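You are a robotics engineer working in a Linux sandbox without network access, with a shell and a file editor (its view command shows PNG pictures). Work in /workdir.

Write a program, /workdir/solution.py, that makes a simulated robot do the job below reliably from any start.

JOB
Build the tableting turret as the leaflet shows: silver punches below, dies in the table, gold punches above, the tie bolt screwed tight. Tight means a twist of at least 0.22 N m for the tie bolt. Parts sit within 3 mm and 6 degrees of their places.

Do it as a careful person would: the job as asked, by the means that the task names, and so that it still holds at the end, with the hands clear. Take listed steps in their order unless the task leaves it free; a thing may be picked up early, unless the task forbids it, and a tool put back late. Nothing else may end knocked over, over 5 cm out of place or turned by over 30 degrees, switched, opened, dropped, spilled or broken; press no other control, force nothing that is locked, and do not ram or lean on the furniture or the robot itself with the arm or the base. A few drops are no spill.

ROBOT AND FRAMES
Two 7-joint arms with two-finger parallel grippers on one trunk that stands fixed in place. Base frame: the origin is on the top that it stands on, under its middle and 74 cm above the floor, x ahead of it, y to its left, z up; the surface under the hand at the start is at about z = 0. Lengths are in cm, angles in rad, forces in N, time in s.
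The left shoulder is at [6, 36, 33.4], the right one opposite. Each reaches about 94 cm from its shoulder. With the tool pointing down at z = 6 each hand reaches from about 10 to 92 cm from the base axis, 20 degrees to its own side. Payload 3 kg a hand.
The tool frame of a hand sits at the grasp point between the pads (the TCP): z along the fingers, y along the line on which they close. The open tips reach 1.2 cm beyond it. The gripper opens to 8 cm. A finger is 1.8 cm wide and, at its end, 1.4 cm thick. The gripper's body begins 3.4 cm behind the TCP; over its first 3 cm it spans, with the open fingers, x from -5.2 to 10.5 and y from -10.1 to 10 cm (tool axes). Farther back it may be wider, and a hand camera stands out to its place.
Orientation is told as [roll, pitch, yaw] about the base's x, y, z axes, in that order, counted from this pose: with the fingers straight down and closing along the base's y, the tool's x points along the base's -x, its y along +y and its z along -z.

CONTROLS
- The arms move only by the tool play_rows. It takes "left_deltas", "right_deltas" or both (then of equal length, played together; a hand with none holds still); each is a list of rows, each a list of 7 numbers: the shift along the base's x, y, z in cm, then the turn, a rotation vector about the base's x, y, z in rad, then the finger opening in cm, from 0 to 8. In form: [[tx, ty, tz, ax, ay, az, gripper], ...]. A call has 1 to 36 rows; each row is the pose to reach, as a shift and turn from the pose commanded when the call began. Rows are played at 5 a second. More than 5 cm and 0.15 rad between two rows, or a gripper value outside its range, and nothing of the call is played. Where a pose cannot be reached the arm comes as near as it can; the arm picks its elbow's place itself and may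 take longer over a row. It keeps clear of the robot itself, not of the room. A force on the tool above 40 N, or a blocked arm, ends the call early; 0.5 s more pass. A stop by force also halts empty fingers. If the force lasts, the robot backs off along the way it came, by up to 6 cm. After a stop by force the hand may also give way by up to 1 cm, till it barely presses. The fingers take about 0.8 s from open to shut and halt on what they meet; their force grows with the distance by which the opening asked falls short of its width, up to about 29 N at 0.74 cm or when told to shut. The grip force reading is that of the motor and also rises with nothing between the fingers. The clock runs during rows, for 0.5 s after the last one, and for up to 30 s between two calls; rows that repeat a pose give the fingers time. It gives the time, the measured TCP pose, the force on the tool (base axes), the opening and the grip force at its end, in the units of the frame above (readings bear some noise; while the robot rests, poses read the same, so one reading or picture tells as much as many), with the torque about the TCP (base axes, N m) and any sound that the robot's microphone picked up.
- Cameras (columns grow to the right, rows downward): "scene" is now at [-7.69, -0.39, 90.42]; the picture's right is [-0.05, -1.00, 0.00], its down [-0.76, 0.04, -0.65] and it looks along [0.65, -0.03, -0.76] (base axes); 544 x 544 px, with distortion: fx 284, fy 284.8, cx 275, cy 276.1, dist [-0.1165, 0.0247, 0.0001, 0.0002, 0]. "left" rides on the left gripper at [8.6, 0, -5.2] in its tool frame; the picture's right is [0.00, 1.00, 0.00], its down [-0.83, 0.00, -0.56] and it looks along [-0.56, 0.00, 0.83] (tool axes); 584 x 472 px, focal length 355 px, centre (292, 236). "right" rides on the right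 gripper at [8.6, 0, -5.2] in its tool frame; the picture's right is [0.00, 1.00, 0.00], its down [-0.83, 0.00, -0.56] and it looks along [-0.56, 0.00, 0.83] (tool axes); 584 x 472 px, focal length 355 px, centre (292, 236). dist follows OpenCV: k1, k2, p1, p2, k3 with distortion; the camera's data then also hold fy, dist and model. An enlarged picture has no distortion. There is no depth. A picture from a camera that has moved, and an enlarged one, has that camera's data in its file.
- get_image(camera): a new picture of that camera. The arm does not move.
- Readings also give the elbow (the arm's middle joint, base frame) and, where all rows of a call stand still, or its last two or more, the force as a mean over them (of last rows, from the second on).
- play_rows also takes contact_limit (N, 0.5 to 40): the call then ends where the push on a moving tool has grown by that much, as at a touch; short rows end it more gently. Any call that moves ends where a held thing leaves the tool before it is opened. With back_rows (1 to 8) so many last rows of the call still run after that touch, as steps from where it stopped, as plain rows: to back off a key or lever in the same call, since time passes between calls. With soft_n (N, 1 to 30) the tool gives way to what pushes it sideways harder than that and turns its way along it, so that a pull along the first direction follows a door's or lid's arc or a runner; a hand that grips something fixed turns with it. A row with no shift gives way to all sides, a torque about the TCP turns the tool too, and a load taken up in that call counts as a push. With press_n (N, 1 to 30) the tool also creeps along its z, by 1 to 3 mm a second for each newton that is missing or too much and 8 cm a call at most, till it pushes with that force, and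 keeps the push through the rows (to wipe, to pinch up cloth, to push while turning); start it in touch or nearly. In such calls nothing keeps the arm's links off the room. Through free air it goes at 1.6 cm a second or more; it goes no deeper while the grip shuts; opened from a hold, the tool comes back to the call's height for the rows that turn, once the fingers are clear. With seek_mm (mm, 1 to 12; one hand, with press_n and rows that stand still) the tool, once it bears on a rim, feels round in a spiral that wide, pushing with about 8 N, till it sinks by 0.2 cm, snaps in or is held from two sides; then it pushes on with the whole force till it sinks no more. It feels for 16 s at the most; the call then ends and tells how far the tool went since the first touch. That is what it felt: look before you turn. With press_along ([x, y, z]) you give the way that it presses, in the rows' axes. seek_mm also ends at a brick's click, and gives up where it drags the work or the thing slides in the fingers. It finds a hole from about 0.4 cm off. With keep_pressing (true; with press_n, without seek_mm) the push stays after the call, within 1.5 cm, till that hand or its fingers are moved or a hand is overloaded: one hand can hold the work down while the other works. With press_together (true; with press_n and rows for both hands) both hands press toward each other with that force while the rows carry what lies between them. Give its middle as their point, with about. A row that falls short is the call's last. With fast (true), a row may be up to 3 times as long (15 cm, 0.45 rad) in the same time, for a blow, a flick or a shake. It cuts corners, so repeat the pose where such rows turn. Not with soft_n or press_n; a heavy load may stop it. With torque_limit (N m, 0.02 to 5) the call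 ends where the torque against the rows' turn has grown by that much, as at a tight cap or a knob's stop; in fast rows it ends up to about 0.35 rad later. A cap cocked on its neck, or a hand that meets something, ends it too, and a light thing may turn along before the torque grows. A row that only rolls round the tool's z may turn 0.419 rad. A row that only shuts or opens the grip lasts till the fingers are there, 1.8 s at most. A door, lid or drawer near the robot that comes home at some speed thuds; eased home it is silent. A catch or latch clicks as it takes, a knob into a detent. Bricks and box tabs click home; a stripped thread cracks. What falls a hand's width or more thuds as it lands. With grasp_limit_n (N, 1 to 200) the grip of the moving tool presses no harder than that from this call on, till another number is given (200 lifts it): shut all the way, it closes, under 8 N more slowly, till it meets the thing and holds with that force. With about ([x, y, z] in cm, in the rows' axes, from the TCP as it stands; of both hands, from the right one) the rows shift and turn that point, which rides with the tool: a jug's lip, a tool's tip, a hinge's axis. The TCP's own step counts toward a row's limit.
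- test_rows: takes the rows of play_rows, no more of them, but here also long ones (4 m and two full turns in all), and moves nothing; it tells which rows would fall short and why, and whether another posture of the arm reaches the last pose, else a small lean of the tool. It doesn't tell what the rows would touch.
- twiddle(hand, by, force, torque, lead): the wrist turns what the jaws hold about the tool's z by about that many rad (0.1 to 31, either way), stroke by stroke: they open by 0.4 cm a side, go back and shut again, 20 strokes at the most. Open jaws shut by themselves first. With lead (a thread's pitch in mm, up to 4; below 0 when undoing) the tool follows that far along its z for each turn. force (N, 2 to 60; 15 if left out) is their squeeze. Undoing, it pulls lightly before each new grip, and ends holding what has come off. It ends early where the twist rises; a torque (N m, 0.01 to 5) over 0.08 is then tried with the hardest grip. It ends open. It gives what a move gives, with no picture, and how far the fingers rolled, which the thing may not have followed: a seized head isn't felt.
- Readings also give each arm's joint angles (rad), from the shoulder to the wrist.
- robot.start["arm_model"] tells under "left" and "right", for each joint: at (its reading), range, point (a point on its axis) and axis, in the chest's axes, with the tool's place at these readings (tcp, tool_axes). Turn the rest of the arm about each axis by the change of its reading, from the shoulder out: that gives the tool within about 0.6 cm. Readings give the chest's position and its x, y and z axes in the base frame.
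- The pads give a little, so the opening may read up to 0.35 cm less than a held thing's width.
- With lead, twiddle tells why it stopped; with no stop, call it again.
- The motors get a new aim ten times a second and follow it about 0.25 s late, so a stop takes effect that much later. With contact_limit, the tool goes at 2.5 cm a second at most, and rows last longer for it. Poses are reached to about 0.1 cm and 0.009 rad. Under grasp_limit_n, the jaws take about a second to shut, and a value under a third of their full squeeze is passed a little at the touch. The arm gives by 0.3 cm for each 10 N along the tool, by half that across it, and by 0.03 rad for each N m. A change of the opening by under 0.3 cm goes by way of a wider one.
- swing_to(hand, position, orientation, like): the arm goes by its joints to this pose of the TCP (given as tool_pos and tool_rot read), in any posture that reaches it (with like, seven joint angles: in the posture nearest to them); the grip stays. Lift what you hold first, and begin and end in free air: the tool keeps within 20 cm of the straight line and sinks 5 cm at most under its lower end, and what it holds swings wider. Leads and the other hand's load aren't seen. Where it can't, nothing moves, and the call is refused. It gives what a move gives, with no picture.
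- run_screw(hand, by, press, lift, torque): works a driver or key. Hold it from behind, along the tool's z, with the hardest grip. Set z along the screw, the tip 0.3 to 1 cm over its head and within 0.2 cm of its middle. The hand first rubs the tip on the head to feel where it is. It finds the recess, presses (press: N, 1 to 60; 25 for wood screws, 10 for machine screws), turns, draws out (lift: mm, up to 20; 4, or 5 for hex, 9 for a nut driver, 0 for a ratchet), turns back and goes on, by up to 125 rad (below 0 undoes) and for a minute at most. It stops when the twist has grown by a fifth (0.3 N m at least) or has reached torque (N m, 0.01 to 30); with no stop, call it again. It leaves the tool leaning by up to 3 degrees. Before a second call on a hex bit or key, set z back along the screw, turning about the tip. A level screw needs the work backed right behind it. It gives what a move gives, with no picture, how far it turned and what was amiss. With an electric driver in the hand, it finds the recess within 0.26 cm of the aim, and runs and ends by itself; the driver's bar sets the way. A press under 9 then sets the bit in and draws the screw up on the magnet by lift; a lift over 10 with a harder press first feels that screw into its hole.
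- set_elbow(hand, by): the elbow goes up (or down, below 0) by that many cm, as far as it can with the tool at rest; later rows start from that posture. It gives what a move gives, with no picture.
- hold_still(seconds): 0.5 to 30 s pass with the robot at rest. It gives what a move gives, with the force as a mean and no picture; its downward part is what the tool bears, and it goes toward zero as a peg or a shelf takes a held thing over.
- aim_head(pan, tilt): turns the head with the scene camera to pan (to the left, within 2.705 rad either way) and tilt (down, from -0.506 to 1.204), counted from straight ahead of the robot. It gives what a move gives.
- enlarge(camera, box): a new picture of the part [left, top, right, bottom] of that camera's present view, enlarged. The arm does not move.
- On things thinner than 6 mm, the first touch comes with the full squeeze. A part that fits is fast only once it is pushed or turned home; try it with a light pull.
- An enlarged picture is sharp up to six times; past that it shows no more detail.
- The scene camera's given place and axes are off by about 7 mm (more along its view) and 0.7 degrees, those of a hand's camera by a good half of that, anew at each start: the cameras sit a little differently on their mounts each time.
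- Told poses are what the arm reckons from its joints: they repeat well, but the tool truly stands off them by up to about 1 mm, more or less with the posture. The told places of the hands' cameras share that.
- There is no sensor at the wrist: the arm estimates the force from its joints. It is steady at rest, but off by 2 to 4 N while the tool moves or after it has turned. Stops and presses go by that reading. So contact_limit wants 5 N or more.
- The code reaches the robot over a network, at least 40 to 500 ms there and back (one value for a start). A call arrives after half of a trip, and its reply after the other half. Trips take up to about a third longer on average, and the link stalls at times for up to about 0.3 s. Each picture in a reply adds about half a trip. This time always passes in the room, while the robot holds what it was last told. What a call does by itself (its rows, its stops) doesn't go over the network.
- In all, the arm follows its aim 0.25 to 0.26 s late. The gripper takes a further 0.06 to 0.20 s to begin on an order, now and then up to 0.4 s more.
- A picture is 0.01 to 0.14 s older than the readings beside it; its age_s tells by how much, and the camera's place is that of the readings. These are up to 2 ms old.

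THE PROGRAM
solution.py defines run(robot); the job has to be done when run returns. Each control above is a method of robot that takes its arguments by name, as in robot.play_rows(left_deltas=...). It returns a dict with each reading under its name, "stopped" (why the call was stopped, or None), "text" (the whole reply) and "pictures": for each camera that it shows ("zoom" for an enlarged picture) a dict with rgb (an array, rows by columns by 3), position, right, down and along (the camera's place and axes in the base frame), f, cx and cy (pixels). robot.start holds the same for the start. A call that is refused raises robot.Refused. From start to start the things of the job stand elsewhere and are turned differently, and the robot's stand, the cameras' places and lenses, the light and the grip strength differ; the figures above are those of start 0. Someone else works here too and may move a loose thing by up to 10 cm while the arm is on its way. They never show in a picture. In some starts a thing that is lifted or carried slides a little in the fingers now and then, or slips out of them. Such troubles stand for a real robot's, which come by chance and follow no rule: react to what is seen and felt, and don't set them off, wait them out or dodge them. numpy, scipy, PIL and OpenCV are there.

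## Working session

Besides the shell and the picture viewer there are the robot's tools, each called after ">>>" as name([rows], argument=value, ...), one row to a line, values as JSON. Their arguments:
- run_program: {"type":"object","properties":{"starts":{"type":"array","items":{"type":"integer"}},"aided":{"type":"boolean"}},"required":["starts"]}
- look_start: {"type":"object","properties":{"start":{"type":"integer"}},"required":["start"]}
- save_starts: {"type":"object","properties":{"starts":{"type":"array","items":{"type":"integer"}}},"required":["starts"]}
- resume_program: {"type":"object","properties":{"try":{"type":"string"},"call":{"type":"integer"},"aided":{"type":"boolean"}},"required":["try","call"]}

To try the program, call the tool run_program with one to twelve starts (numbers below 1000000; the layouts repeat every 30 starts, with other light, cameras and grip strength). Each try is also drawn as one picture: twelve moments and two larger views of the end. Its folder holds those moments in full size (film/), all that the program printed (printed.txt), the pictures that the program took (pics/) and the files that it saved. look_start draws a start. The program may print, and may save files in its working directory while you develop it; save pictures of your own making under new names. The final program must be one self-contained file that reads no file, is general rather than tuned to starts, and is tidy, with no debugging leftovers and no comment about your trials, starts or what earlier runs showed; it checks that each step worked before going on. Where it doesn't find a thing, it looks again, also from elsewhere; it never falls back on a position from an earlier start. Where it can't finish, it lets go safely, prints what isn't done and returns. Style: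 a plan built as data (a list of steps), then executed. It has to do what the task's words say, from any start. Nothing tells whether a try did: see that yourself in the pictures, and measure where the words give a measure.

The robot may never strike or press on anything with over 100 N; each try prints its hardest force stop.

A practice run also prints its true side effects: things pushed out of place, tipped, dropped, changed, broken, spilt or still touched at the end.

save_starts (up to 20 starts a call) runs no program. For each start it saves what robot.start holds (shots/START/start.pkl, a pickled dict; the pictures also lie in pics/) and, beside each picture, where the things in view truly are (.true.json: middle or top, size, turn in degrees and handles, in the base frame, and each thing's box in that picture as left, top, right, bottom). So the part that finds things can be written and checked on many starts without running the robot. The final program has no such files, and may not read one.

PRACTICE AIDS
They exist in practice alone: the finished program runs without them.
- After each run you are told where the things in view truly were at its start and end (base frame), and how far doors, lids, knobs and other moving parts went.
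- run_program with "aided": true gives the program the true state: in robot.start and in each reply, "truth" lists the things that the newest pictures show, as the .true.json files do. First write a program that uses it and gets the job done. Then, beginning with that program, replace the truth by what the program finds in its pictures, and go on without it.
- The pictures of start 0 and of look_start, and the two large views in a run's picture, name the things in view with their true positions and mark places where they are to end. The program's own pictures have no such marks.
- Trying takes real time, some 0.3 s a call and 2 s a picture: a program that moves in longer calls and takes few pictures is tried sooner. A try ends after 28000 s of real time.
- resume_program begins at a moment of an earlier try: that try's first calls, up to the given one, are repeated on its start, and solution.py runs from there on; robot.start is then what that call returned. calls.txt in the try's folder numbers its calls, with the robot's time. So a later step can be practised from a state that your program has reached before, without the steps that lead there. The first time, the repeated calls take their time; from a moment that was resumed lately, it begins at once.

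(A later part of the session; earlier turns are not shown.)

```bash
cd /workdir; cat src/g_scene.py
```

```text
# ---------------------------------------------------------------- keeping track of the things

def attitudes(*tilts):
    """Ways for a camera or a tool to point down, so far from the plumb line."""
    return np.array([turn(azimuth * Z) @ turn(tilt * Y) @ turn(roll * Z) @ DOWN
                     for tilt in tilts for azimuth in around(8 if tilt else 1) for roll in around(8)])


VIEWS, SIDE_VIEWS = attitudes(0, 0.3, 0.55, 0.8), attitudes(0.85, 1.05, 1.25)
SWEEP = [np.array([x, y, 0]) for x, y in ((0, 24), (0, 0), (0, -24), (14, -36), (14, 36), (-14, 14), (-14, -14))]
SURE, LIKELY = 0.75, 0.55   # how well pictures have to bear a thing out
FAINT = 0.42                # and the tie bolt, whose dark knob hardly stands out from a dark bench
SLID = 0.55                 # a held part that is seen this far off has moved in the fingers
SEATED = 0.4                # a part that is seen this near to a place in a hole rests there


def area_round(point, reach):
    return np.clip([point[:2] - reach, point[:2] + reach], *BENCH)


def distinct(things):
    """The things in the order of their support, without those that stand where a surer one does."""
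    kept = []
    for thing in sorted(things, key=lambda thing: -thing.support):
        if all(norm(thing.middle - other.middle) > 2.5 for other in kept):
            kept.append(thing)
    return kept


def clearance(thing, others):
    """The room between a part and the other things; below zero if they overlap."""
    centres = apply(thing.pose, thing.kind.balls[:, :3])
    return min((other.distance(centres) - thing.kind.balls[:, 3]).min() for other in others if other is not thing)


def reaches_into(part, hole):
    """Whether a part stands in a hole, or leans in it no more than the hole allows."""
    foot, axis = (part.pose - hole.pose)[:3, 3], part.pose[:3, 2]
    mouth = foot + axis * (hole.depth - foot[2]) / max(axis[2], 0.1)
    return -0.5 < foot[2] < hole.depth + 0.5 and norm(foot[:2]) < 1 and norm(mouth[:2]) < 0.6 + 0.2 * min(foot[2], 2)


class Scene:
    """What stands on the bench, and the looking that keeps this up to date."""

    def __init__(self, robot):
        self.things = [Thing(POLE, pose())]
        self.arms = [Arm(name, robot, self.things) for name in ("left", "right")]
        for arm, other in zip(self.arms, self.arms[::-1]):
            arm.other = other
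            self.things.append(Thing(PEDESTAL, pose(arm.kinematics.shoulder * [1, 1, 0])))
        self.lost = []              # things that are not where they were
        self.zone = BENCH           # the part of the bench that belongs to this job

    def all(self, *kinds):
        return [thing for thing in self.things if thing.kind in kinds]

    def solid(self, *but):
        return [thing for thing in self.things if thing.kind not in (UNSEEN, BEHIND_LEAFLET) and thing not in but]

    def look(self, point, distance, earlier=(), slant=0.0):
        """A picture of a point from about this distance and slant, and from elsewhere than the earlier pictures."""
        ways = -VIEWS[:, :3, 2]
        bias = 2.5 * np.abs(np.arccos(ways[:, 2].clip(0, 1)) - slant)
        for picture in earlier:
            bias += 4 * np.exp(-(norm(ways - unit(picture.eye - point), axis=1) / (0.3 + 0.4 * slant)) ** 2)
        return self.best_view(self.arms, point, distance, VIEWS, bias)

    def side_view(self, arm):
        """A picture, by the other hand, of the foot of a held rod, across the plane in which that can swing."""
        point, ways = apply(arm.held.pose, [3 * Z])[0], -SIDE_VIEWS[:, :3, 2]
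        bias = 5 * arm.hides(point, ways) - 6 * np.abs(ways @ arm.tool[:3, 1])
        return self.best_view([arm.other], point, 36, SIDE_VIEWS, bias)

    def best_view(self, arms, point, distance, views, bias):
        """A picture of a point by one of these arms, in the view that costs least with this bias."""
        for thing in self.solid(*self.lost):
            bias = bias + 3 * thing.hides(point - distance * views[:, :3, 2], point + Z, 0.3)
        for reach in (distance, 1.3 * distance, 1.7 * distance):
            options = []
            for arm in arms:
                costs, postures = arm.rate_poses(pose(point) @ views @ pose(-reach * Z) @ inv(arm.lens.mount))
                options.append((np.min(costs + bias), arm, postures[np.argmin(costs + bias)]))
            cost, arm, posture = min(options, key=lambda option: option[0])
            if np.isfinite(cost):
                arm.travel(posture)
                return arm.picture()
        raise Trouble("no camera can be brought to look there")

    def close_ups(self, point):
        first = self.look(point, 26, (), 0.55)
        return [first, self.look(point, 26, [first], 0.55)]

    # -- the first look round

    def survey(self):
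        """Finds the racks and the leaflet, calibrates the cameras on the racks, and finds the loose parts."""
        unseen = Thing(UNSEEN, pose(28 * Z))
        self.things[:] = self.all(POLE, PEDESTAL) + [unseen]
        for arm in self.arms:
            arm.lens.error = np.zeros(7)
            arm.line(pose(max(44 - arm.tool[2, 3], 0) * Z) @ arm.aim, 20)
        views = (self.look(BENCH.mean(0) @ [X, Y] + offset, 55) for offset in SWEEP)
        overview = [next(views) for _ in range(3)]
        for kind, punch in STOCK.items():
            rack, = self.discover(kind, 1, BENCH, overview, views, self.judge_rack)
            self.things += [Thing(punch, slot.pose, slot) for slot in slots(rack, punch)]
        middle = np.mean([rack.pose[:3, 3] for rack in self.all(*STOCK)], axis=0)
        leaflet, = self.discover(LEAFLET, 1, area_round(middle, 22), overview, views,
                                 lambda guess, _: self.judge_apart(guess, overview))
        self.things.append(Thing(BEHIND_LEAFLET, leaflet.pose))
        unseen.pose = pose(15 * Z)

        middle -= 16 * leaflet.pose[:3, 1]
        self.zone, close_ups = area_round(middle, np.array([36, 60])), []
        views = (self.look(middle - offset, 46) for offset in SWEEP)
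        for arm in self.arms[::-1]:
            overview.append(next(views))
            close_ups += self.circle_rack(arm)
        overview.append(next(views))
        self.calibrate(overview + close_ups, 2.0)
        fit(leaflet, overview, self.solid(), 1.5)
        for kind, count in ((BASE, 1), (TABLE, 1), (GUIDE, 1), (TRAY, 0), (DIE, 4), (BOLT, 1)):
            self.discover(kind, count, self.zone, overview, views,
                          lambda guess, picture: self.judge_part(guess, picture, overview + close_ups))
        self.calibrate(overview + close_ups, 0.45)
        self.things.remove(unseen)

    def discover(self, kind, count, area, overview, views, judge):
        """Adds the things of a kind that the overview shows, taking more views until there are so many."""
        others, guesses, searched = self.solid(), [], 0
        while True:
            for picture in overview[searched:]:
                for rest in [lying(kind), pose()] if kind is BOLT else [pose()]:
                    guesses += [(guess, picture) for guess in search(kind, rest, picture, area, others, 5 + 2 * count)]
            for guess, picture in guesses:
                guess.support = judge(guess, picture)
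            found, searched = [], len(overview)
            DEBUG(kind.name, [(t.middle.round(1).tolist(), round(np.degrees(heading(t.pose))), round(float(t.support), 2)) for t in distinct([g for g, _ in guesses])[:count + 2]])
            for guess in distinct([guess for guess, _ in guesses]):
                if guess.support > 0.6 and (not kind.stack or clearance(guess, others) > -1):
                    found.append(guess)
            if len(found) >= count:
                self.things += found[:max(count, 1)]
                return found[:count]
            overview += [view for view in [next(views, None)] if view]
            if len(overview) == searched:
                raise Trouble(f"{count - len(found)} {kind.name} could not be found")

    def judge_rack(self, rack, picture):
        punches = [Thing(STOCK[rack.kind], slot.pose) for slot in slots(rack, STOCK[rack.kind])]
        stock = np.mean([fit(punch, [picture], [rack] + punches, 0.3) for punch in punches])
        return (0.7 * fit(rack, [picture], self.solid() + punches, 0.3) + 0.3 * stock) ** 2

    def judge_apart(self, thing, pictures):
        """How well the pictures bear a thing out if each of them may have it in a slightly different place."""
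        twins = [fit_nearby(thing, [picture], self.solid(), 1.2) for picture in pictures]
        shares = [visible_edges(picture, thing, self.solid())[2] + 1e-6 for picture in pictures]
        return np.average([twin.support for twin in twins], weights=shares)

    def judge_part(self, part, picture, pictures):
        if part.kind is BOLT and part.upright:
            top = pose(apply(part.pose, [BOLT.height * Z])[0])
            scan(part, top @ LEANS @ pose(-BOLT.height * Z), pictures, self.solid())
            return fit(part, pictures, self.solid(), 0.3, FREE)
        if part.kind is DIE and any(tray.distance(part.pose[None, :3, 3] + 0.1 * Z) < 0 for tray in self.all(TRAY)):
            ray = picture.eye - part.middle
            part.pose = pose(TRAY_FLOOR * ray / ray[2]) @ part.pose
        return fit(part, pictures, self.solid(), 0.4)

    def circle_rack(self, arm):
        """Pictures of a rack from several sides and heights."""
        rounds = []
        for rack in self.all(*STOCK):
            way = rack.middle - arm.kinematics.shoulder
            rounds.append(arm.rate_poses(np.array([
                pose(rack.pose[:3, 3] + z * Z) @ turn((np.arctan2(way[1], way[0]) + arm.side * angle) * Z) @ DOWN
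                for angle, z in ((1.6, 24), (0, 24), (-1.6, 24), (-3.1, 24), (-3.1, 38))])))
        costs, postures = min(rounds, key=lambda option: option[0].clip(0, 3).sum())
        pictures = []
        for posture in postures[np.isfinite(costs)]:
            arm.travel(posture)
            pictures.append(arm.picture())
        return pictures

    def calibrate(self, pictures, reach):
        """Corrects the cameras' mounts and the things' places until all pictures agree."""
        sightings, others = [], self.solid()
        for picture in pictures:
            for thing in self.all(*STOCK, *PLATES, UPPER, LOWER):
                if visible_edges(picture, thing, others)[2] > 0.4 and (reach < 1 or thing.kind is not LOWER):
                    twin = fit_nearby(thing, [picture], others, reach)
                    if twin.support > 0.7:
                        sightings += [replace(s, thing=thing) for s in sight(picture, twin, self.solid(thing), 0.1)]
        if len(sightings) < 8:
            raise Trouble("the cameras could not be calibrated")
        for width in (3, 1, 0.3, 0.2):
            adjust(sightings, width, ON_TABLE, [arm.lens for arm in self.arms])
        DEBUG("calibrated", len(sightings), [(a.lens.error * [1, 1, 1, 100, 100, 100, 100]).round(2).tolist() for a in self.arms])

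    # -- what sits where

    @property
    def base(self):
        return self.all(BASE)[0]

    def seated(self, *kinds):
        return [thing for kind in kinds for thing in self.all(kind) if thing.host is self.base]

    def vacant(self, kind, places):
        taken = [thing.place.pose for thing in self.all(kind) if thing.host and thing not in self.lost]
        return [place for place in places if all(norm((place.pose - T)[:2, 3]) > 1 for T in taken)]

    def open_seats(self, kind):
        seat = SEATS[kind]
        return self.vacant(kind, [Place(pose(station + seat.height * Z), self.base, seat.depth)
                                  for station in (STATIONS if seat.count > 1 else [0 * Z])])

    def open_slots(self, kind):
        return self.vacant(kind, slots(self.all(SLOTS[kind][0])[0], kind)) if kind in SLOTS else []

    def group(self, thing):
        """The thing and all that sits together with it in the turret or a rack."""
        return [other for other in self.things if (other.host or other) is (thing.host or thing)]

    def shift(self, thing, new_pose):
        move = new_pose @ inv(thing.pose)
        for other in self.group(thing):
            other.pose = move @ other.pose

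    # -- checking

    def confirm(self, thing, picture, reach):
        """Refines the place of a part that is about to be taken or has just been put on the bench."""
        twin = fit_nearby(thing, [picture], self.solid(), reach)
        DEBUG("   seen", r2(twin.support), "moved", r2(twin.middle - thing.middle), SPY.true(twin))
        if twin.support < (FAINT if thing.kind is BOLT else 0.5):
            raise Trouble(f"the {thing.kind.name} is not where it should be", *filter(None, [thing.host, thing]))
        if thing.upright and not thing.kind.period:
            twin.pose = pose(twin.middle - thing.middle) @ thing.pose
        thing.pose = twin.pose

    def confirm_host(self, host, pictures):
        """Refines the place of the turret or a rack, if the pictures show enough of it from above."""
        face = host.pose[:3, 3] + host.kind.face * Z
        pictures = [picture for picture in pictures if unit(picture.eye - face)[2] > 0.4]
        if not pictures:
            return
        share = max(visible_edges(picture, host, self.solid())[2] for picture in pictures)
        twin = fit_nearby(host, pictures, self.solid(), 0.75 if share > 0.5 else 0.3)
        DEBUG("   host", r2(share), r2(twin.support), "moved", r2(twin.middle - host.middle), SPY.true(twin))
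        if twin.support > LIKELY and share > 0.28:
            self.shift(host, twin.pose)
        elif share > 0.5:
            raise Trouble(f"the {host.kind.name} is not where it should be", host)

    def confirm_grip(self, arm, picture, host):
        """Tells whether a part that hovers over its host is held as it was taken, and corrects the hold if not."""
        thing, others = arm.held, self.solid(arm.held)
        if abs(arm.grip[2, 1]) > 0.9:           # held by its faces, a die cannot swing
            return True
        twin = fit_in_hand(thing, arm.tool, [picture], others)
        gain = twin.support - fit(replace(thing), [picture], others, 0.12, 0.04 * FREE)
        DEBUG("   held", SPY.true(thing), "grip", r2(deviation(twin, thing.pose)), r2(twin.support), r2(gain), "w", arm.width)
        if deviation(twin, thing.pose) < SLID or twin.support < SURE or gain < 0.08:
            twin = thing
        if host and thing.kind in RODS and (twin is not thing or lean(DOWN @ arm.grip) > 0.7):
            twin = self.witness(arm, picture, host) or twin
        unmoved = deviation(twin, thing.pose) < SLID
        thing.pose, arm.grip = twin.pose, inv(twin.pose) @ arm.tool
        if not unmoved:
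            arm.hold = replace(arm.hold, tool=arm.grip)
        return unmoved

    def witness(self, arm, picture, host):
        """A twin of the held rod as the other hand's camera shows it over its host, or None."""
        with suppress(Trouble):
            view = self.side_view(arm)
            seen = fit_nearby(host, [view], self.solid(), 0.45)
            if seen.support > LIKELY:
                view.told_pose = pose(host.middle - seen.middle) @ view.told_pose
            twin = fit_in_hand(arm.held, arm.tool, [picture, view], self.solid(arm.held))
            DEBUG("   witness", r2(seen.support), r2(host.middle - seen.middle), "across", r2(unit(view.eye - twin.middle) @ arm.tool[:3, 1]), "sup", r2(twin.support), r2(support(view, twin, self.solid(arm.held))), "foot", r2((twin.pose - arm.held.pose)[:3, 3]), "lean", r2(np.degrees(lean(twin.pose)), 1), SPY.true(twin))
            if support(view, twin, self.solid(arm.held))[0] > 0.45:
                return twin
        return None

    def rests(self, part, pictures):
        """Whether the pictures show a part all the way down in its hole."""
        others = self.solid(part)
        twin = fit_in_hole(part, pictures, others)
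        DEBUG("   rest", part.kind.name, r2(twin.support), "moved", r2(twin.middle - part.middle), SPY.true(part))
        return twin.support > 0.6 and deviation(twin, part.pose) < 0.3 and not is_mere_hole(twin, pictures, others)

    def confirm_rest(self, part, pictures):
        """Checks that a part rests in its hole, and looks closer if the pictures leave doubt."""
        place = part.place
        if not self.rests(part, pictures):
            self.find(part)
            if not part.host or deviation(part, place.pose) > SEATED:
                raise Trouble(f"the {part.kind.name} does not rest at its place")

    # -- finding again

    def find(self, *things):
        """Finds these things and all that are lost, looking where they should be and then ever farther off."""
        self.lost += things
        while self.lost:
            thing, finds = self.lost[0], []
            sure = min(SURE + 0.08 * thing.losses, 0.92)
            for views, lead in self.leads(thing):
                if all(norm(lead.middle - spot) > 2.5 for spot, _ in finds):
                    with suppress(Trouble):
                        finds.append((lead.middle, self.examine(thing, lead)))
                if any(found.support > max(sure - 0.02 * views, LIKELY) for _, found in finds):
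                    break
            best = max((found for _, found in finds), key=lambda found: found.support, default=None)
            if not best or best.support < LIKELY:
                raise Trouble(f"the {thing.kind.name} could not be found")
            self.adopt(thing, best)
            thing.losses += 1
            self.lost = [other for other in self.lost if other is not thing]
            DEBUG("   found", thing.kind.name, r2(thing.middle), "lean", r2(np.degrees(lean(thing.pose))), bool(thing.host), SPY.true(thing))

    def leads(self, thing):
        """Things that may be the lost one, each with the number of views from above that it took."""
        yield 0, thing
        last = thing.middle * [1, 1, 0]
        spots = sorted(spots_in(self.zone + [[12, 16], [0, -16]], 25), key=lambda spot: norm(spot - last))
        pictures = []
        for spot in [last, last] + spots:
            with suppress(Trouble):
                pictures.append(self.look(spot, 45, pictures))
                for guess in distinct(self.guesses(thing, pictures[-1], spot, 26))[:2]:
                    if guess.support > 0.5:
                        yield len(pictures), guess

    def bystanders(self, thing):
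        """The things that are known to be where they were, even if this one has moved."""
        return self.solid(*self.lost, *(self.group(thing) if thing.kind.period else []))

    def guesses(self, thing, picture, point, reach):
        """What looks like the thing, resting level on the bench or on another thing near this point."""
        kind, others = thing.kind, self.bystanders(thing)
        floors = [(0, area_round(point, reach))]
        if kind in (TABLE, GUIDE):
            floors.append((SEATS[kind].height, area_round(point, reach)))
        for other in self.all(TRAY, *PLATES, *STOCK) if kind is DIE else []:
            if norm((other.middle - point)[:2]) < reach + other.kind.radius:
                level = TRAY_FLOOR if other.kind is TRAY else other.pose[2, 3] + other.kind.face
                floors.append((level, area_round(other.middle, other.kind.radius + 2)))
        rests = [pose()] if kind.period else [pose(), lying(kind)]
        return [guess for level, area in floors for rest in rests
                for guess in search(kind, pose(level * Z) @ rest, picture, area, others, 4)
                if self.can_rest(guess, others)]

    def holes(self, kind):
        return self.open_seats(kind) + self.open_slots(kind) if kind in SEATS else []

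    def can_rest(self, part, others):
        """Whether a part has room where it is, and something under it; parts can reach into their holes."""
        centres, radii = apply(part.pose, part.kind.balls[:, :3]), part.kind.balls[:, 3]
        if any(reaches_into(part, hole) for hole in self.holes(part.kind)):
            return gaps(centres, radii, [other for other in others if other.kind is part.kind]).min() > -0.7
        x, y, _ = apply(inv(self.all(LEAFLET)[0].pose), [part.middle])[0]
        room = gaps(centres, radii, others)
        if (abs(x) < 24 and y > 2) or room.min(initial=0) < -0.7:
            return False
        touching = room < 0.6
        borne = touching & (gaps(centres - 0.3 * Z, radii, others) < room - 0.2)
        footing = ((centres[touching] - part.middle) @ SPINS[:, :3, 0].T).max(0, initial=-np.inf).min()
        return part.kind.period > 0 or (borne.any() and footing > -2)

    def examine(self, thing, lead):
        """The best account of the thing that two close views of a lead give; a plain one counts for more."""
        kind, pictures, others = thing.kind, self.close_ups(lead.middle), self.bystanders(thing)
        guesses = [guess for picture in pictures for guess in self.guesses(thing, picture, lead.middle, 7 + kind.size)]
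        fits = distinct([fit_nearby(guess, pictures, others, 0.45) for guess in distinct(guesses)[:4] + [lead]])
        for hole in self.holes(kind):
            if norm((hole.pose[:3, 3] - lead.middle)[:2]) < 8:
                part = Thing(kind, hole.pose, hole)
                fits += [part, fit_in_hole(part, pictures, others)]
        options = [(0.12 if twin.host else 0.05, twin) for twin in fits if twin.support]
        if kind in SEATS:
            options += [(0, fit_freely(twin, views, others)) for twin in fits for views in (pictures, pictures[::-1])]
        for twin in distinct(fits) if kind is DIE else []:
            options += [(0, replace(die, support=die.support - 0.05))
                        for die in tumbled(kind, twin.middle, pictures, others, 4)]
        for _, twin in options:
            twin.support -= 0.025 * max(norm((twin.middle - lead.middle)[:2]) - 6, 0)
            if not twin.host and min(visible_edges(picture, twin, others)[2] for picture in pictures) < 0.3:
                twin.support *= 0.8
        options = [(bonus + twin.support, twin) for bonus, twin in options
                   if self.can_rest(twin, others) and not is_mere_hole(twin, pictures, others)]
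        DEBUG("   examined", r2(lead.middle, 1), [(r2(t.middle, 1), round(np.degrees(lean(t.pose))), r2(s)) for s, t in sorted(options, key=lambda o: -o[0])[:3]])
        return max(options, key=lambda option: option[0], default=(0, replace(lead, support=0)))[1]

    def adopt(self, thing, found):
        """Takes over where a thing was found; a plate that is still on the turret shows where that has gone."""
        kind, T = thing.kind, found.pose
        if kind.period:
            spin = heading(thing.pose) - heading(T)
            T = T @ turn((spin - wrap(spin, kind.period)) * Z)
            level = pose(T[:3, 3] * [1, 1, 0] + thing.pose[2, 3] * Z) @ turn(heading(T) * Z)
            if kind not in SEATS or (thing.host and deviation(found, level) < SEATED):
                return self.shift(thing, level)
        thing.pose, thing.place = T, None
        for hole in self.holes(kind):
            if deviation(thing, hole.pose) < SEATED:
                thing.pose, thing.place = hole.pose, hole
```

```bash
cd /workdir; cat src/h_job.py | head -260
```

```text
# ---------------------------------------------------------------- the work

BOLT_PITCH_MM, BOLT_TRAVEL, BOLT_TORQUE = 1.25, 0.52, 0.38
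SEEK_ON_RIM_MM, SEEK_INSIDE_MM = 4, 2
HUB_HEIGHT = GUIDE.height - GUIDE.face          # a bolt that sinks so far and no more stands beside the hub
DRAG_LIFT, ON_SITE = 0.5, 1.5
PORTABLE = (TABLE, GUIDE, DIE, BOLT)            # these may be carried out of the base's way
NUDGES, SHOVES = (4.0, 6.5), (5.0, 9.0, 13.0, 17.0)     # how far a part is pushed sideways, and a rod lengthwise
AWKWARD, RELAY_COST = 5.0, 1.0                  # a grasp that costs more is weighed against taking the part twice
ROOM_TO_WORK = 17.0         # nothing is put down this near to the turret's axis
UPRIGHT_REACH, TILTED_REACH = 76.0, 82.5        # from a shoulder, for work on top of the turret


class Job:
    """The skills with which the turret is built."""

    def __init__(self, robot):
        self.scene = Scene(robot)
        self.arms, self.things = self.scene.arms, self.scene.things
        self.surveyed = self.tight = False
        self.site = None            # where the turret is built
        self.failures = 0           # how often the present step has gone wrong
        self.random = np.random.default_rng(0)

    @property
    def base(self):
        return self.scene.base

    def loose(self, kind):
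        return [thing for thing in self.scene.all(kind) if thing.host is not self.base]

    def due(self, kind):
        """The parts of a kind that may be fitted next: any loose one, unless one is astray on the turret."""
        strays = [thing for thing in self.loose(kind) if norm((thing.pose - self.base.pose)[:2, 3]) < BASE.radius]
        return strays or self.loose(kind)

    def above(self, kind):
        """The parts in the turret that come after this kind."""
        return self.scene.seated(*list(SEATS)[list(SEATS).index(kind) + 1:])

    def seats(self, kind):
        """The open seats for a kind of part, the farthest first."""
        side = np.sign(sum(thing.middle[1] for thing in self.loose(kind)))
        return sorted(self.scene.open_seats(kind), key=lambda place: place.pose[:2, 3] @ [-1, 0.5 * side])

    # -- choosing

    def takings(self, thing, things=None):
        """Each arm's ratings for taking a part, shuffled a little once a step has failed again."""
        others = [other for other in things or self.things if other is not thing]
        ratings = {arm: rate_taking(arm, thing, others) for arm in self.arms}
        for costs, _ in ratings.values():
            chance = self.random.random(costs.shape) + self.random.random((len(costs), 1))
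            costs += 0.6 * max(self.failures - 1, 0) * chance
        return ratings

    def leavings(self, place, *parts):
        return {arm: rate_leaving(arm, HOLDS[parts[0].kind], place, arm.obstacles(*parts)) for arm in self.arms}

    def awkwardness(self, thing, spots, for_both=False):
        """How hard a part would be to take from each of these spots on the bench, for one hand or for both."""
        room = np.min([other.distance(spots + z * Z) for other in self.things if other is not thing for z in (0.3, 8)],
                      axis=0) - thing.kind.radius
        reach = np.array([norm((spots - arm.kinematics.shoulder)[:, :2], axis=1) for arm in self.arms])
        strain = (np.abs(reach - 58) - 16).clip(0)
        costs = (strain.max(0) if for_both else 0.5 * strain.min(0)) - room.clip(0, 10)
        return np.where(room < 1, np.inf, costs + (ROOM_TO_WORK - norm(spots - self.site, axis=1)).clip(0))

    def resting_places(self, thing):
        """Free places where a part can be put down and taken up anew or by the other hand, the handiest first."""
        spots = spots_in(self.scene.zone + [[6, 10], [-6, -10]], 2)
        spots = spots[norm(spots - self.site, axis=1) > ROOM_TO_WORK]
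        way = 0.05 * norm(spots - thing.middle, axis=1)
        spots = spots[cheapest(spots, way + self.awkwardness(thing, spots), 8, 10)
                      + cheapest(spots, way + self.awkwardness(thing, spots, True), 5, 6)]
        rests = [] if thing.kind in (BOLT, UPPER) else [pose()]
        rests += [turn(angle * Z) @ lying(thing.kind) for angle in around(4) if thing.kind not in PLATES]
        places = [Place(pose(spot) @ rest) for spot in spots for rest in rests
                  if clearance(Thing(thing.kind, pose(spot) @ rest), self.scene.solid(thing)) > 1]
        holes = self.scene.open_slots(thing.kind)
        return holes + places if thing.kind is UPPER else places + holes

    def relay(self, thing, takings, leavings=None):
        """A grasp and a new resting place for a part, such that it can go on from there to be left so; or None."""
        for place in self.resting_places(thing) if possible(takings) else []:
            if deviation(thing, place.pose) < 2:
                continue
            grasp = carrying_grasp(thing.kind, takings, self.leavings(place, thing), False)
            if grasp and leavings:
                others = [other for other in self.things if other is not thing]
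                retakings = self.takings(Thing(thing.kind, place.pose, place), others)
                onward = carrying_grasp(thing.kind, retakings, leavings, thing.kind in PLATES)
                grasp = onward and replace(grasp, cost=grasp.cost + RELAY_COST + onward.cost)
            if grasp:
                return grasp, place
        return None

    def choose(self, kind):
        """The part to be moved next, its grasp, and the seat or resting place that it goes to; or None."""
        parts = {thing: self.takings(thing) for thing in self.due(kind)}
        parts = {thing: takings for thing, takings in parts.items() if possible(takings)}
        for seat in self.seats(kind) if parts else []:
            leavings = self.leavings(seat, *parts)
            grasps = {thing: carrying_grasp(kind, takings, leavings, kind in PLATES)
                      for thing, takings in parts.items() if possible(leavings)}
            for thing in sorted(grasps, key=lambda part: (bool(part.host), grasps[part].cost if grasps[part] else 99)):
                ways = [(grasps[thing], seat)] if grasps[thing] else []
                if not ways or grasps[thing].cost > AWKWARD:
                    ways += filter(None, [self.relay(thing, parts[thing], leavings)])
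                if ways:
                    return thing, *min(ways, key=lambda way: way[0].cost)
        return None

    def foresee(self, move):
        """With the base moved so: the parts that no hand could take in their turn, and the seats that want a relay."""
        things = [thing for thing in self.things if thing is not self.base] + [Thing(BASE, pose(move) @ self.base.pose)]
        stranded, remote = [], []
        for kind in SEATS:
            takings = {part: self.takings(part, things) for part in self.loose(kind) if not part.host}
            takers = [arm for arm in self.arms if any(possible({arm: rating[arm]}) for rating in takings.values())]
            stranded += [part for part in takings if not possible(takings[part])]
            things = [thing for thing in things if thing not in self.loose(kind)]
            for seat in self.seats(kind):
                seat = Place(pose(move) @ seat.pose, None, seat.depth)
                if takers and not possible({arm: rate_leaving(arm, HOLDS[kind], seat, things) for arm in takers}):
                    remote.append(seat)
                things.append(Thing(kind, seat.pose))
        return stranded, remote

    def sites(self):
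        """Spots for the base, the best first: close by, under an upright hand, and in the way of no loose part."""
        moves = spots_in([[-24, -20], [4, 20]], 0.5)
        spots = self.base.pose[:3, 3] + moves
        near, far = np.sort([norm((spots - arm.kinematics.shoulder)[:, :2], axis=1) for arm in self.arms], axis=0)
        costs = 3 + norm(moves, axis=1) + 2 * (near - UPRIGHT_REACH + 2).clip(0)
        for other in self.scene.solid(self.base):
            costs[other.distance(spots + 0.8 * Z) < BASE.radius + 0.8] += 6 if other.kind in PORTABLE else np.inf
        costs = np.where(moves.any(1), costs, 0) + np.where(near > UPRIGHT_REACH, np.inf, (far - TILTED_REACH).clip(0))
        queue = [(costs[index], index, False) for index in cheapest(moves, costs, 3, 16)]
        while queue:
            cost, index, weighed = heapq.heappop(queue)
            if weighed:
                yield spots[index]
            else:
                stranded, remote = self.foresee(spots[index] - self.base.pose[:3, 3])
                DEBUG("site", r2(moves[index]), r2(cost), [t.kind.name for t in stranded], len(remote))
                heapq.heappush(queue, (cost + 8 * len(stranded + remote), index, True))

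    def in_the_way(self, thing, move):
        """The things that a part would run into if it slid so."""
        stops = [replace(thing, pose=pose(share * move + 0.1 * Z) @ thing.pose) for share in np.linspace(0, 1, 9)]
        rooms = {other: [clearance(stop, [other]) for stop in stops] for other in self.scene.solid(thing)}
        return [other for other, room in rooms.items() if min(room) < min(room[0] - 0.05, 0.5)]

    # -- handling

    def take(self, thing, grasp, lift):
        arm, hold = grasp.arm, grasp.hold
        DEBUG("take", thing.kind.name, r2(thing.middle, 1), arm.name, "cost", r2(grasp.cost), "w", hold.width, "tilt", round(180 - np.degrees(lean(hold.tool))))
        arm.opening = max(arm.opening, hold.opening)
        arm.travel(grasp.posture)
        self.scene.confirm(thing, arm.picture(), 0.45)
        goal = thing.pose @ hold.tool
        arm.opening = hold.opening
        if not (arm.line(goal @ pose(-4 * Z), 4) and arm.line(goal, contact_limit=10)):
            if norm((goal - arm.tool)[:3, 3]) > 0.4:
                arm.shunned.append(arm.q)
                raise Trouble(f"the {arm.name} hand did not get to the {thing.kind.name}", thing)
        arm.fingers(0)
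        DEBUG("   shut", arm.width, "err", r2((arm.tool - goal)[:3, 3]), "F", r2(arm.force, 1))
        if abs(arm.width - hold.width) > 0.4:
            raise Trouble(f"the fingers did not close on the {thing.kind.name}", thing)
        tool = inv(thing.pose) @ arm.tool
        centred = tool @ pose((inv(tool) @ hold.tool)[:3, 3] * Y)
        arm.held, arm.hold, arm.grip = thing, hold, pose(centred[:3, 3], hold.tool[:3, :3])
        thing.place = None
        if not arm.line(pose(lift * Z) @ arm.aim, 6):
            raise Trouble(f"the {thing.kind.name} did not come up")

    def hover(self, arm, place):
        """Carries the held part to above a place, and returns the spin with which it is to be left there."""
        thing = arm.held
        costs, postures = (rated[0] for rated in rate_leaving(arm, [arm.hold], place, arm.obstacles()))
        costs += 1.5 * arm.effort(postures[:, 2])
        if thing.kind in PLATES and place.host:
            costs[np.arange(len(SPINS)) % (len(SPINS) // 4) > 0] = np.inf
        if np.isinf(costs.min()):
            raise Trouble(f"there is no room to put the {thing.kind.name} down")
        DEBUG("   put", r2(place.pose[:3, 3], 1), "cost", r2(costs.min()))
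        arm.travel(postures[costs.argmin(), 2])
        return SPINS[costs.argmin()]

    def put(self, arm, place):
        thing = arm.held
        host = self.scene.all(SEATS[thing.kind].guide)[0] if place.host is self.base else place.host
        for _ in range(2):
            spin, picture = self.hover(arm, place), arm.picture()
            if host:
                self.scene.confirm_host(host, [picture])
            if self.scene.confirm_grip(arm, picture, host):
                break
        self.lower(arm, place.pose @ spin @ arm.grip, place.depth, min(arm.hold.short, place.depth))
        self.release(arm)
        thing.pose, picture = place.pose @ spin, arm.picture()
        if host:
            thing.place = place
            self.scene.confirm_host(thing if thing.kind in PLATES else host, [picture])
            self.scene.confirm_rest(thing, [picture])
        else:
            self.scene.confirm(thing, picture, 0.9)

    def lower(self, arm, goal, depth, short):
        """Lowers the held part until it bears or is so much short of its goal, feeling for the hole if need be."""
        def above(height):
            return pose(height * Z) @ goal

        arm.line(above(depth + 1.6), 5)
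        end, seeks = short or -0.4, []
        while True:
            for height, speed in ((max(depth - 0.7, end), 1.0), (end, 2.0)):
                if arm.aim[2, 3] > goal[2, 3] + height + 0.05 and not arm.line(above(height), speed, contact_limit=8):
                    break
            height = arm.tool[2, 3] - goal[2, 3]
            DEBUG("   lowered; left", r2(height - short), "err", r2((arm.tool - goal)[:2, 3]), "F", r2(arm.force, 1))
            seeks.append(SEEK_ON_RIM_MM if height > max(depth - 0.8, 1.0) else SEEK_INSIDE_MM)
            if height < short + 0.3 or not depth or (seeks.count(SEEK_INSIDE_MM) > 1 and height < 0.62 * depth):
                return
            if len(seeks) > 2 or (arm.held.kind is BOLT and abs(depth - height - HUB_HEIGHT) < 1):
                raise Trouble(f"the {arm.held.kind.name} did not go in")
            arm.stay(3, press_n=10, seek_mm=seeks[-1], press_along=[0, 0, -1])
            arm.aim, drift = arm.tool, (arm.tool - goal)[:3, 3] * [1, 1, 0]
            if norm(drift) > 0.8:
                raise Trouble(f"the {arm.held.kind.name} slid past its hole")
            goal = pose(drift) @ goal

    def release(self, arm):
        arm.held = None
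        arm.fingers(arm.hold.opening)
        arm.line(arm.aim @ pose(-STAND_OFF * Z))

    def move(self, thing, grasp, place):
        self.take(thing, grasp, lift_of(thing, self.scene.solid(thing)))
        self.put(grasp.arm, place)

    def put_aside(self, thing):
        """Carries a part to a handier place, and tells whether a hand could do that."""
        relay = self.relay(thing, self.takings(thing))
        if relay:
            self.move(thing, *relay)
        return bool(relay)

    def set_down(self, arm):
        """Puts the held part at a resting place; failing that, lowers it until it bears and lets go."""
        thing = arm.held
        if thing is not self.base and self.failures < 3:
            arm.line(pose(lift_of(thing, arm.obstacles()) * Z) @ arm.aim, contact_limit=15)
            for place in self.resting_places(thing)[self.failures:]:
                if possible({arm: rate_leaving(arm, [arm.hold], place, arm.obstacles())}):
                    return self.put(arm, place)
        self.scene.lost.append(thing)
```

```bash
cd /workdir; cat src/h_job.py | tail -n +261; cat my/st.py my/lytest.py
```

```text
        arm.line(pose(-thing.pose[2, 3] * Z) @ arm.tool, contact_limit=8)
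        self.release(arm)

    def slide(self, thing, move):
        """Slides a part straight along the bench in one grasp, and tells whether a hand could do that."""
        choices, ratings = HOLDS[thing.kind], {}
        for arm in self.arms:
            stops = [pose(share * move) @ thing.pose for share in np.linspace(0, 1, 5)]
            costs, postures = map(np.array, zip(*[
                rate_holds(arm, choices, [stop] * len(choices), stop, arm.obstacles(thing)) for stop in stops]))
            costs[:, np.abs(np.diff(postures[..., 1, :], axis=0)).max((0, 3)) > 0.7] = np.inf
            ratings[arm] = costs.max(0) + [[hold.cost] for hold in choices], postures[0]
        grasp = cheapest_grasp(choices, ratings)
        if grasp:
            arm = grasp.arm
            self.take(thing, grasp, DRAG_LIFT)
            DEBUG('   drag', r2(move[:2], 1))
            arm.line(pose(move) @ arm.aim, 2.5, contact_limit=20)
            arm.line(pose(-DRAG_LIFT * Z) @ arm.aim, 1)
            self.release(arm)
            thing.pose = pose(thing.pose[:3, 3] * [1, 1, 0]) @ turn(heading(thing.pose) * Z)
            self.scene.confirm(thing, arm.picture(), 0.9)
        return bool(grasp)

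    def drag(self, thing, spot):
        """Slides a part to a spot, in stages if need be, and tells whether it got there."""
        for _ in range(5):
            if not any(self.slide(thing, share * (spot - thing.pose[:3, 3])) for share in (1, 0.7, 0.45, 0.25)):
                break
            if norm(spot - thing.pose[:3, 3]) < ON_SITE:
                return True
        return False

    def pushes(self, thing):
        """Ways to push a die or a lying rod into the open, the best first: first point, direction and length."""
        axis, ways = unit(thing.pose[:3, 2] * [1, 1, 0]), SPINS[:, :3, 0]
        pushes = [(thing.middle, way, length, 1) for way in ways for length in NUDGES]
        if thing.kind in RODS:
            ends = apply(thing.pose, [1.5 * Z, (thing.kind.height - 1) * Z])
            pushes = [(end, way, length, 1) for end, way in zip(ends, (axis, -axis)) for length in SHOVES]
            pushes += [(end, way, length, 0.5) for end in ends for way in ways[np.abs(ways @ axis) < 0.55]
                       for length in NUDGES]
        moves = np.array([share * length * way for _, way, length, share in pushes] + [0 * X])
        costs = self.awkwardness(thing, thing.middle * [1, 1, 0] + moves) + 0.1 * norm(moves, axis=1)
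        for index in np.argsort(costs)[:np.sum(costs < costs[-1])]:
            spot, way, length, share = pushes[index]
            for gap in () if self.in_the_way(thing, share * moves[index]) else (1.6, 1.1):
                DEBUG("   push", r2(spot), r2(way), length, share)
                yield (spot + (thing.distance(spot[None] - 2 * way)[0] - 2 - gap) * way) * [1, 1, 0], way, length

    def nudge(self, thing):
        """Pushes a part that cannot be taken with the shut fingers, and tells whether a hand could do that."""
        balls, others = hand_balls(0), self.arms[0].obstacles(thing)
        tools = np.array([pose((0.15 - hand_room(view, balls, [])) * Z) @ view for view in VIEWS])
        tools = tools[tools[:, 2, 3] < 1.8]
        for start, way, length in self.pushes(thing):
            stops = [(0, HOVER + 1), *((on, 0) for on in np.linspace(0, length, int(2 + length / 3))),
                     (length - 0.3, HOVER + 1)]
            paths = np.stack([pose(start + on * way + up * Z) @ turn(np.arctan2(way[1], way[0]) * Z) @ tools
                              for on, up in stops], axis=1)
            paths = paths[hand_room(paths[:, 1], balls, others + [thing]) > 0.1]
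            paths = paths[hand_room(paths, balls, others).min(1) > 0]
            rated = [(arm, *arm.rate(paths, others)) for arm in self.arms]
            arm, rating, postures = min(rated, key=lambda option: option[1].min(initial=np.inf))
            if np.isfinite(rating).any():
                DEBUG('   drag nudge', r2(start), r2(way), length, r2(rating.min()))
                arm.fingers(0)
                arm.travel(postures[rating.argmin(), 0])
                arm.line(paths[rating.argmin(), 1], 2, contact_limit=10)
                arm.line(paths[rating.argmin(), -2], 2, contact_limit=10)
                arm.line(pose((HOVER + 1) * Z - 0.3 * way) @ arm.aim, 4)
                thing.pose = pose(0.7 * length * way) @ thing.pose
                self.scene.find(thing)
                return True
        return False

    # -- the steps

    def free_hands(self):
        for arm in self.arms:
            if arm.held:
                self.set_down(arm)
            if not arm.opening:
                arm.fingers(max(arm.width + PLAY, 3))
            if hand_room(arm.tool, arm.balls(), self.scene.solid()) < 1:
                arm.line(arm.aim @ pose(-5 * Z))

    def find_parts(self):
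        if not self.surveyed:
            self.scene.survey()
            self.surveyed = True
        self.scene.find()

    def bring_base_within_reach(self):
        if self.scene.seated(*SEATS) or (self.site is not None and norm(self.base.pose[:3, 3] - self.site) < ON_SITE):
            return
        for self.site in self.sites():
            move = self.site - self.base.pose[:3, 3]
            cleared = (other.kind in PORTABLE and self.put_aside(other) for other in self.in_the_way(self.base, move))
            if norm(move) < 0.4 or (all(cleared) and self.drag(self.base, self.site)):
                return
        raise Trouble("the turret base cannot be brought within reach", self.base)

    def lay_out(self):
        """Moves aside the parts that the growing turret would put out of reach."""
        for thing in self.foresee(0 * X)[0]:
            self.put_aside(thing)

    def install(self, kind, count):
        """Seats parts of a kind until so many of them are in the turret."""
        for _ in range(6):
            if len(self.scene.seated(kind)) >= count or not self.advance(kind):
                break
        if len(self.scene.seated(kind)) < count:
            doubtful = [part for part in self.due(kind) if not part.host]
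            raise Trouble(f"no {kind.name} can be taken to its seat", *doubtful)

    def advance(self, kind):
        """Moves a part of this kind to its seat or to a handier place, and tells whether a hand could do that."""
        if not all(part.kind in PLATES and self.put_aside(part) for part in self.above(kind)[::-1]):
            return False
        choice = self.choose(kind) or self.turn_round(kind) and self.choose(kind)
        if choice:
            self.move(*choice)
        return bool(choice) or any(self.free(part) for part in self.due(kind) if not part.host)

    def free(self, part):
        """Gives a hemmed-in part more room by moving a loose neighbour or the part; tells whether that was done."""
        rooms = {other: clearance(part, [other]) for kind in SEATS for other in self.loose(kind)
                 if other is not part and not other.host}
        neighbours = [other for other in sorted(rooms, key=rooms.get) if rooms[other] < 4]
        pushable = part.kind is DIE or not part.upright
        return any(map(self.put_aside, neighbours + [part])) or (pushable and self.nudge(part))

    def turn_round(self, kind):
        """Counts the other face of each lying die as its top, and tells whether there is such a die."""
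        dies = [part for part in self.loose(kind) if kind is DIE and not part.upright]
        for die in dies:
            die.pose = die.pose @ pose(DIE.height * Z) @ turn(np.pi * X)
        return bool(dies)

    def inspect(self, *kinds):
        """Checks from two sides that the parts of these kinds sit right, unless later ones cover them already."""
        if not self.above(kinds[-1]):
            pictures = self.scene.close_ups(np.mean([part.middle for part in self.scene.seated(kinds[-1])], axis=0))
            for part in self.scene.all(*kinds):
                if part.kind in PLATES:
                    self.scene.confirm_host(part, pictures)
            for part in self.scene.seated(*kinds):
                self.scene.confirm_rest(part, pictures)

    def tighten(self):
        if self.tight:
            return
        bolt, = self.scene.all(BOLT)
        hold, options = holds(11.9, 3.5, (0,))[0], []
        for arm in self.arms:
            costs, postures = (rated[0] for rated in rate_leaving(arm, [hold], Place(bolt.pose), arm.obstacles(bolt)))
            costs += 0.3 * np.abs(postures[:, 1, 6] - (arm.kinematics.low[6] + arm.kinematics.high[6]) / 2)
            options.append((costs.clip(0, 9).mean(), costs.min(), arm, costs.argmin(), postures))
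        _, cost, arm, spin, postures = min(options, key=lambda option: option[0])
        if np.isinf(cost):
            raise Trouble("no hand can stand upright over the tie bolt")
        arm.travel(postures[spin, 0])
        self.scene.confirm_host(self.scene.all(GUIDE)[0], [arm.picture()])
        goal = bolt.pose @ SPINS[spin] @ hold.tool
        arm.opening = hold.opening
        if not (arm.line(goal @ pose(-2.5 * Z), 5) and arm.line(goal, contact_limit=10)):
            raise Trouble("the hand did not get to the tie bolt's knob", bolt)
        for _ in range(4):
            reply = arm.call("twiddle", hand=arm.name, by=31, force=15, torque=BOLT_TORQUE, lead=BOLT_PITCH_MM)
            if reply["stopped"]:
                break
        arm.aim, arm.opening = arm.tool, max(float(arm.width), hold.opening)
        arm.line(pose(STAND_OFF * Z) @ arm.aim)
        if "torque" not in str(reply["stopped"]):
            raise Trouble("the tie bolt did not come tight")
        bolt.pose = pose(-BOLT_TRAVEL * Z) @ bolt.place.pose
        self.tight = (self.scene.rests(bolt, [arm.picture()])
                      or self.scene.rests(bolt, self.scene.close_ups(goal[:3, 3])))
        if not self.tight:
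            raise Trouble("the tie bolt is not screwed down")

    def stand_clear(self):
        for arm in self.arms:
            arm.park()


# ---------------------------------------------------------------- the plan

@dataclass(frozen=True)
class Step:
    what: str
    skill: callable
    arguments: tuple = ()


def fitting(kind):
    count = SEATS[kind].count
    return [Step(f"fit {kind.name} {k} of {count}" if count > 1 else f"fit the {kind.name}", Job.install, (kind, k))
            for k in range(1, count + 1)]


FREE_HANDS = Step("free the hands", Job.free_hands)
PLAN = [
    FREE_HANDS,
    Step("find the parts", Job.find_parts),
    Step("bring the turret base within reach", Job.bring_base_within_reach),
    Step("lay out the parts within reach", Job.lay_out),
    *fitting(LOWER),
    Step("check the lower punches", Job.inspect, (BASE, LOWER)),
    *fitting(TABLE),
    Step("check the die table over the punches", Job.inspect, (LOWER, TABLE)),
    *fitting(DIE),
    Step("check the dies", Job.inspect, (TABLE, DIE)),
    *fitting(GUIDE),
    *fitting(BOLT),
    Step("screw the tie bolt tight", Job.tighten),
    *fitting(UPPER),
    Step("check the upper punches", Job.inspect, (GUIDE, UPPER)),
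]
WIND_DOWN = [FREE_HANDS, Step("take the hands clear", Job.stand_clear)]
TRIES = 6


def carry_out(job, plan):
    """Does the steps in their order and returns those that are not done.

    A step that is done already does nothing, so after trouble the plan is gone through from its beginning.
    """
    failures, done, step = Counter(), set(), plan[0]
    while failures[step] < TRIES:
        try:
            for step in plan:
                job.failures = failures[step]
                DEBUG_STEP(job, step, done)
                step.skill(job, *step.arguments)
                done.add(step)
            return []
        except Exception as trouble:
            DEBUG("UNEXPECTED" * (not isinstance(trouble, Trouble)), "" if isinstance(trouble, Trouble) else traceback.format_exc())
            print(f"{step.what}: {trouble}")
            job.scene.lost += getattr(trouble, "lost", ())
            failures[step] += 1
            DEBUG("TROUBLE", trouble, keep(job, step))
    return [other for other in plan if other is step or other not in done]


def run(robot):
    job = Job(robot)
    undone = carry_out(job, PLAN) + carry_out(job, WIND_DOWN)
    print("Not done: " + "; ".join(step.what for step in undone) if undone else "The turret is built.")
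exec(open('/workdir/my/load.py').read()); exec(open('/workdir/my/spy.py').read())
class Null:
    start={'time':0}; Refused=KeyError
Spy(Null())
import re
def states(run): return {n:b for n,b in pickle.load(open(f'/workdir/runs/{run}/states.pkl','rb')).items()}
def patched(j):
    for a in j.arms: a.__dict__.setdefault('shunned',[])
    return j
def state_after(S,n): return patched(restore(S[min(k for k in S if k>=n)])[0])
def state_before(S,n): return patched(restore(S[max(k for k in S if k<=n)])[0])
def lines(run,pat): return [(int(l[1:].split()[0]),l) for l in open(f'/workdir/runs/{run}/debug.txt') if re.search(pat,l)]
def raw(t,pics,others):
    sc,sh=np.array([support(p,t,others) for p in pics]).T
    return sc@sh/max(sh.sum(),1e-6),sh
def redo(j,thing,pics,at):
    j.scene.close_ups=lambda p:pics
    if thing not in j.scene.lost: j.scene.lost.append(thing)
    return j.scene.examine(thing,Thing(thing.kind,pose(np.array(at)-thing.kind.height/2*Z)))
def fin(R): return {a.name[0]:{int(i):int(np.isfinite(c[i]).sum()) for i in np.flatnonzero(np.isfinite(c).any(1))} for a,(c,_) in R.items()}
def hname(h): return (r2(h.tool[2,3],1),round(np.degrees(np.arctan2(-h.tool[0,2],-h.tool[2,2]))))
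def rawpic(run,n,j,opening):
    f=glob.glob(f'/workdir/runs/{run}/pics/{n:03d}_*.png')[0]; d=json.load(open(f[:-3]+'json')); d['rgb']=cv2.imread(f)[...,::-1]
    p=Picture(d,j.arms['right' in f].lens,opening); p.n=n; return p
def flipped(rod): return replace(rod,pose=rod.pose@pose(rod.kind.height*Z)@turn(np.pi*X))
def lying_cases(only=None):
    i=0
    for run,j,over,cases in Loader(open('/workdir/my/lying.pkl','rb')).load():
        ids=range(i,i+len(cases)); i+=len(cases)
        if only is not None and not set(ids)&set(only): continue
        patched(j); PP={p.n:p for p in logpics(run,over+[n for _,ns in cases for n in ns])}; j.things+=[t for t,_ in cases]
        for k,(t,ns) in zip(ids,cases):
            if only is None or k in only: yield k,j,t,[PP[n] for n in ns],[PP[n] for n in over]
    if only is None or i in only:
        j=state_before(states('037_start92'),51); t=min(j.scene.all(LOWER),key=lambda t:-t.middle[1]); t.place=None
        t.pose=pose((73.6,-11.85,0))@turn(.25*Z)@lying(LOWER)
        yield i,j,t,[rawpic('036_start92',n,j,3) for n in (78,81)],[]
exec(open('/workdir/my/st.py').read())
OUT=open('/dev/null','w')
only=range(int(sys.argv[1]),40,2) if len(sys.argv)==2 else list(map(int,sys.argv[1:])); ims=[]
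for i,j,t,P,over in lying_cases(only):
    T=replace(t); f=redo(j,t,P[:2],t.middle+[2,-1,0]); j.scene.lost=[]
    d=deviation(f,T.pose); s=fit(replace(T),P[:2],j.scene.solid(t),.2,.1*FREE)
    print(f"{i}{t.kind.name[0]}:{'REV' if f.pose[:3,2]@T.pose[:3,2]<0 else ''}{d:.1f}({f.support:.2f}/{s:.2f})",end=' ',flush=True)
    ims+=[crop(p,t.middle,8.5,220,[f]) for p in P[:2]]
if len(sys.argv)>2: sheet(ims,6)
```

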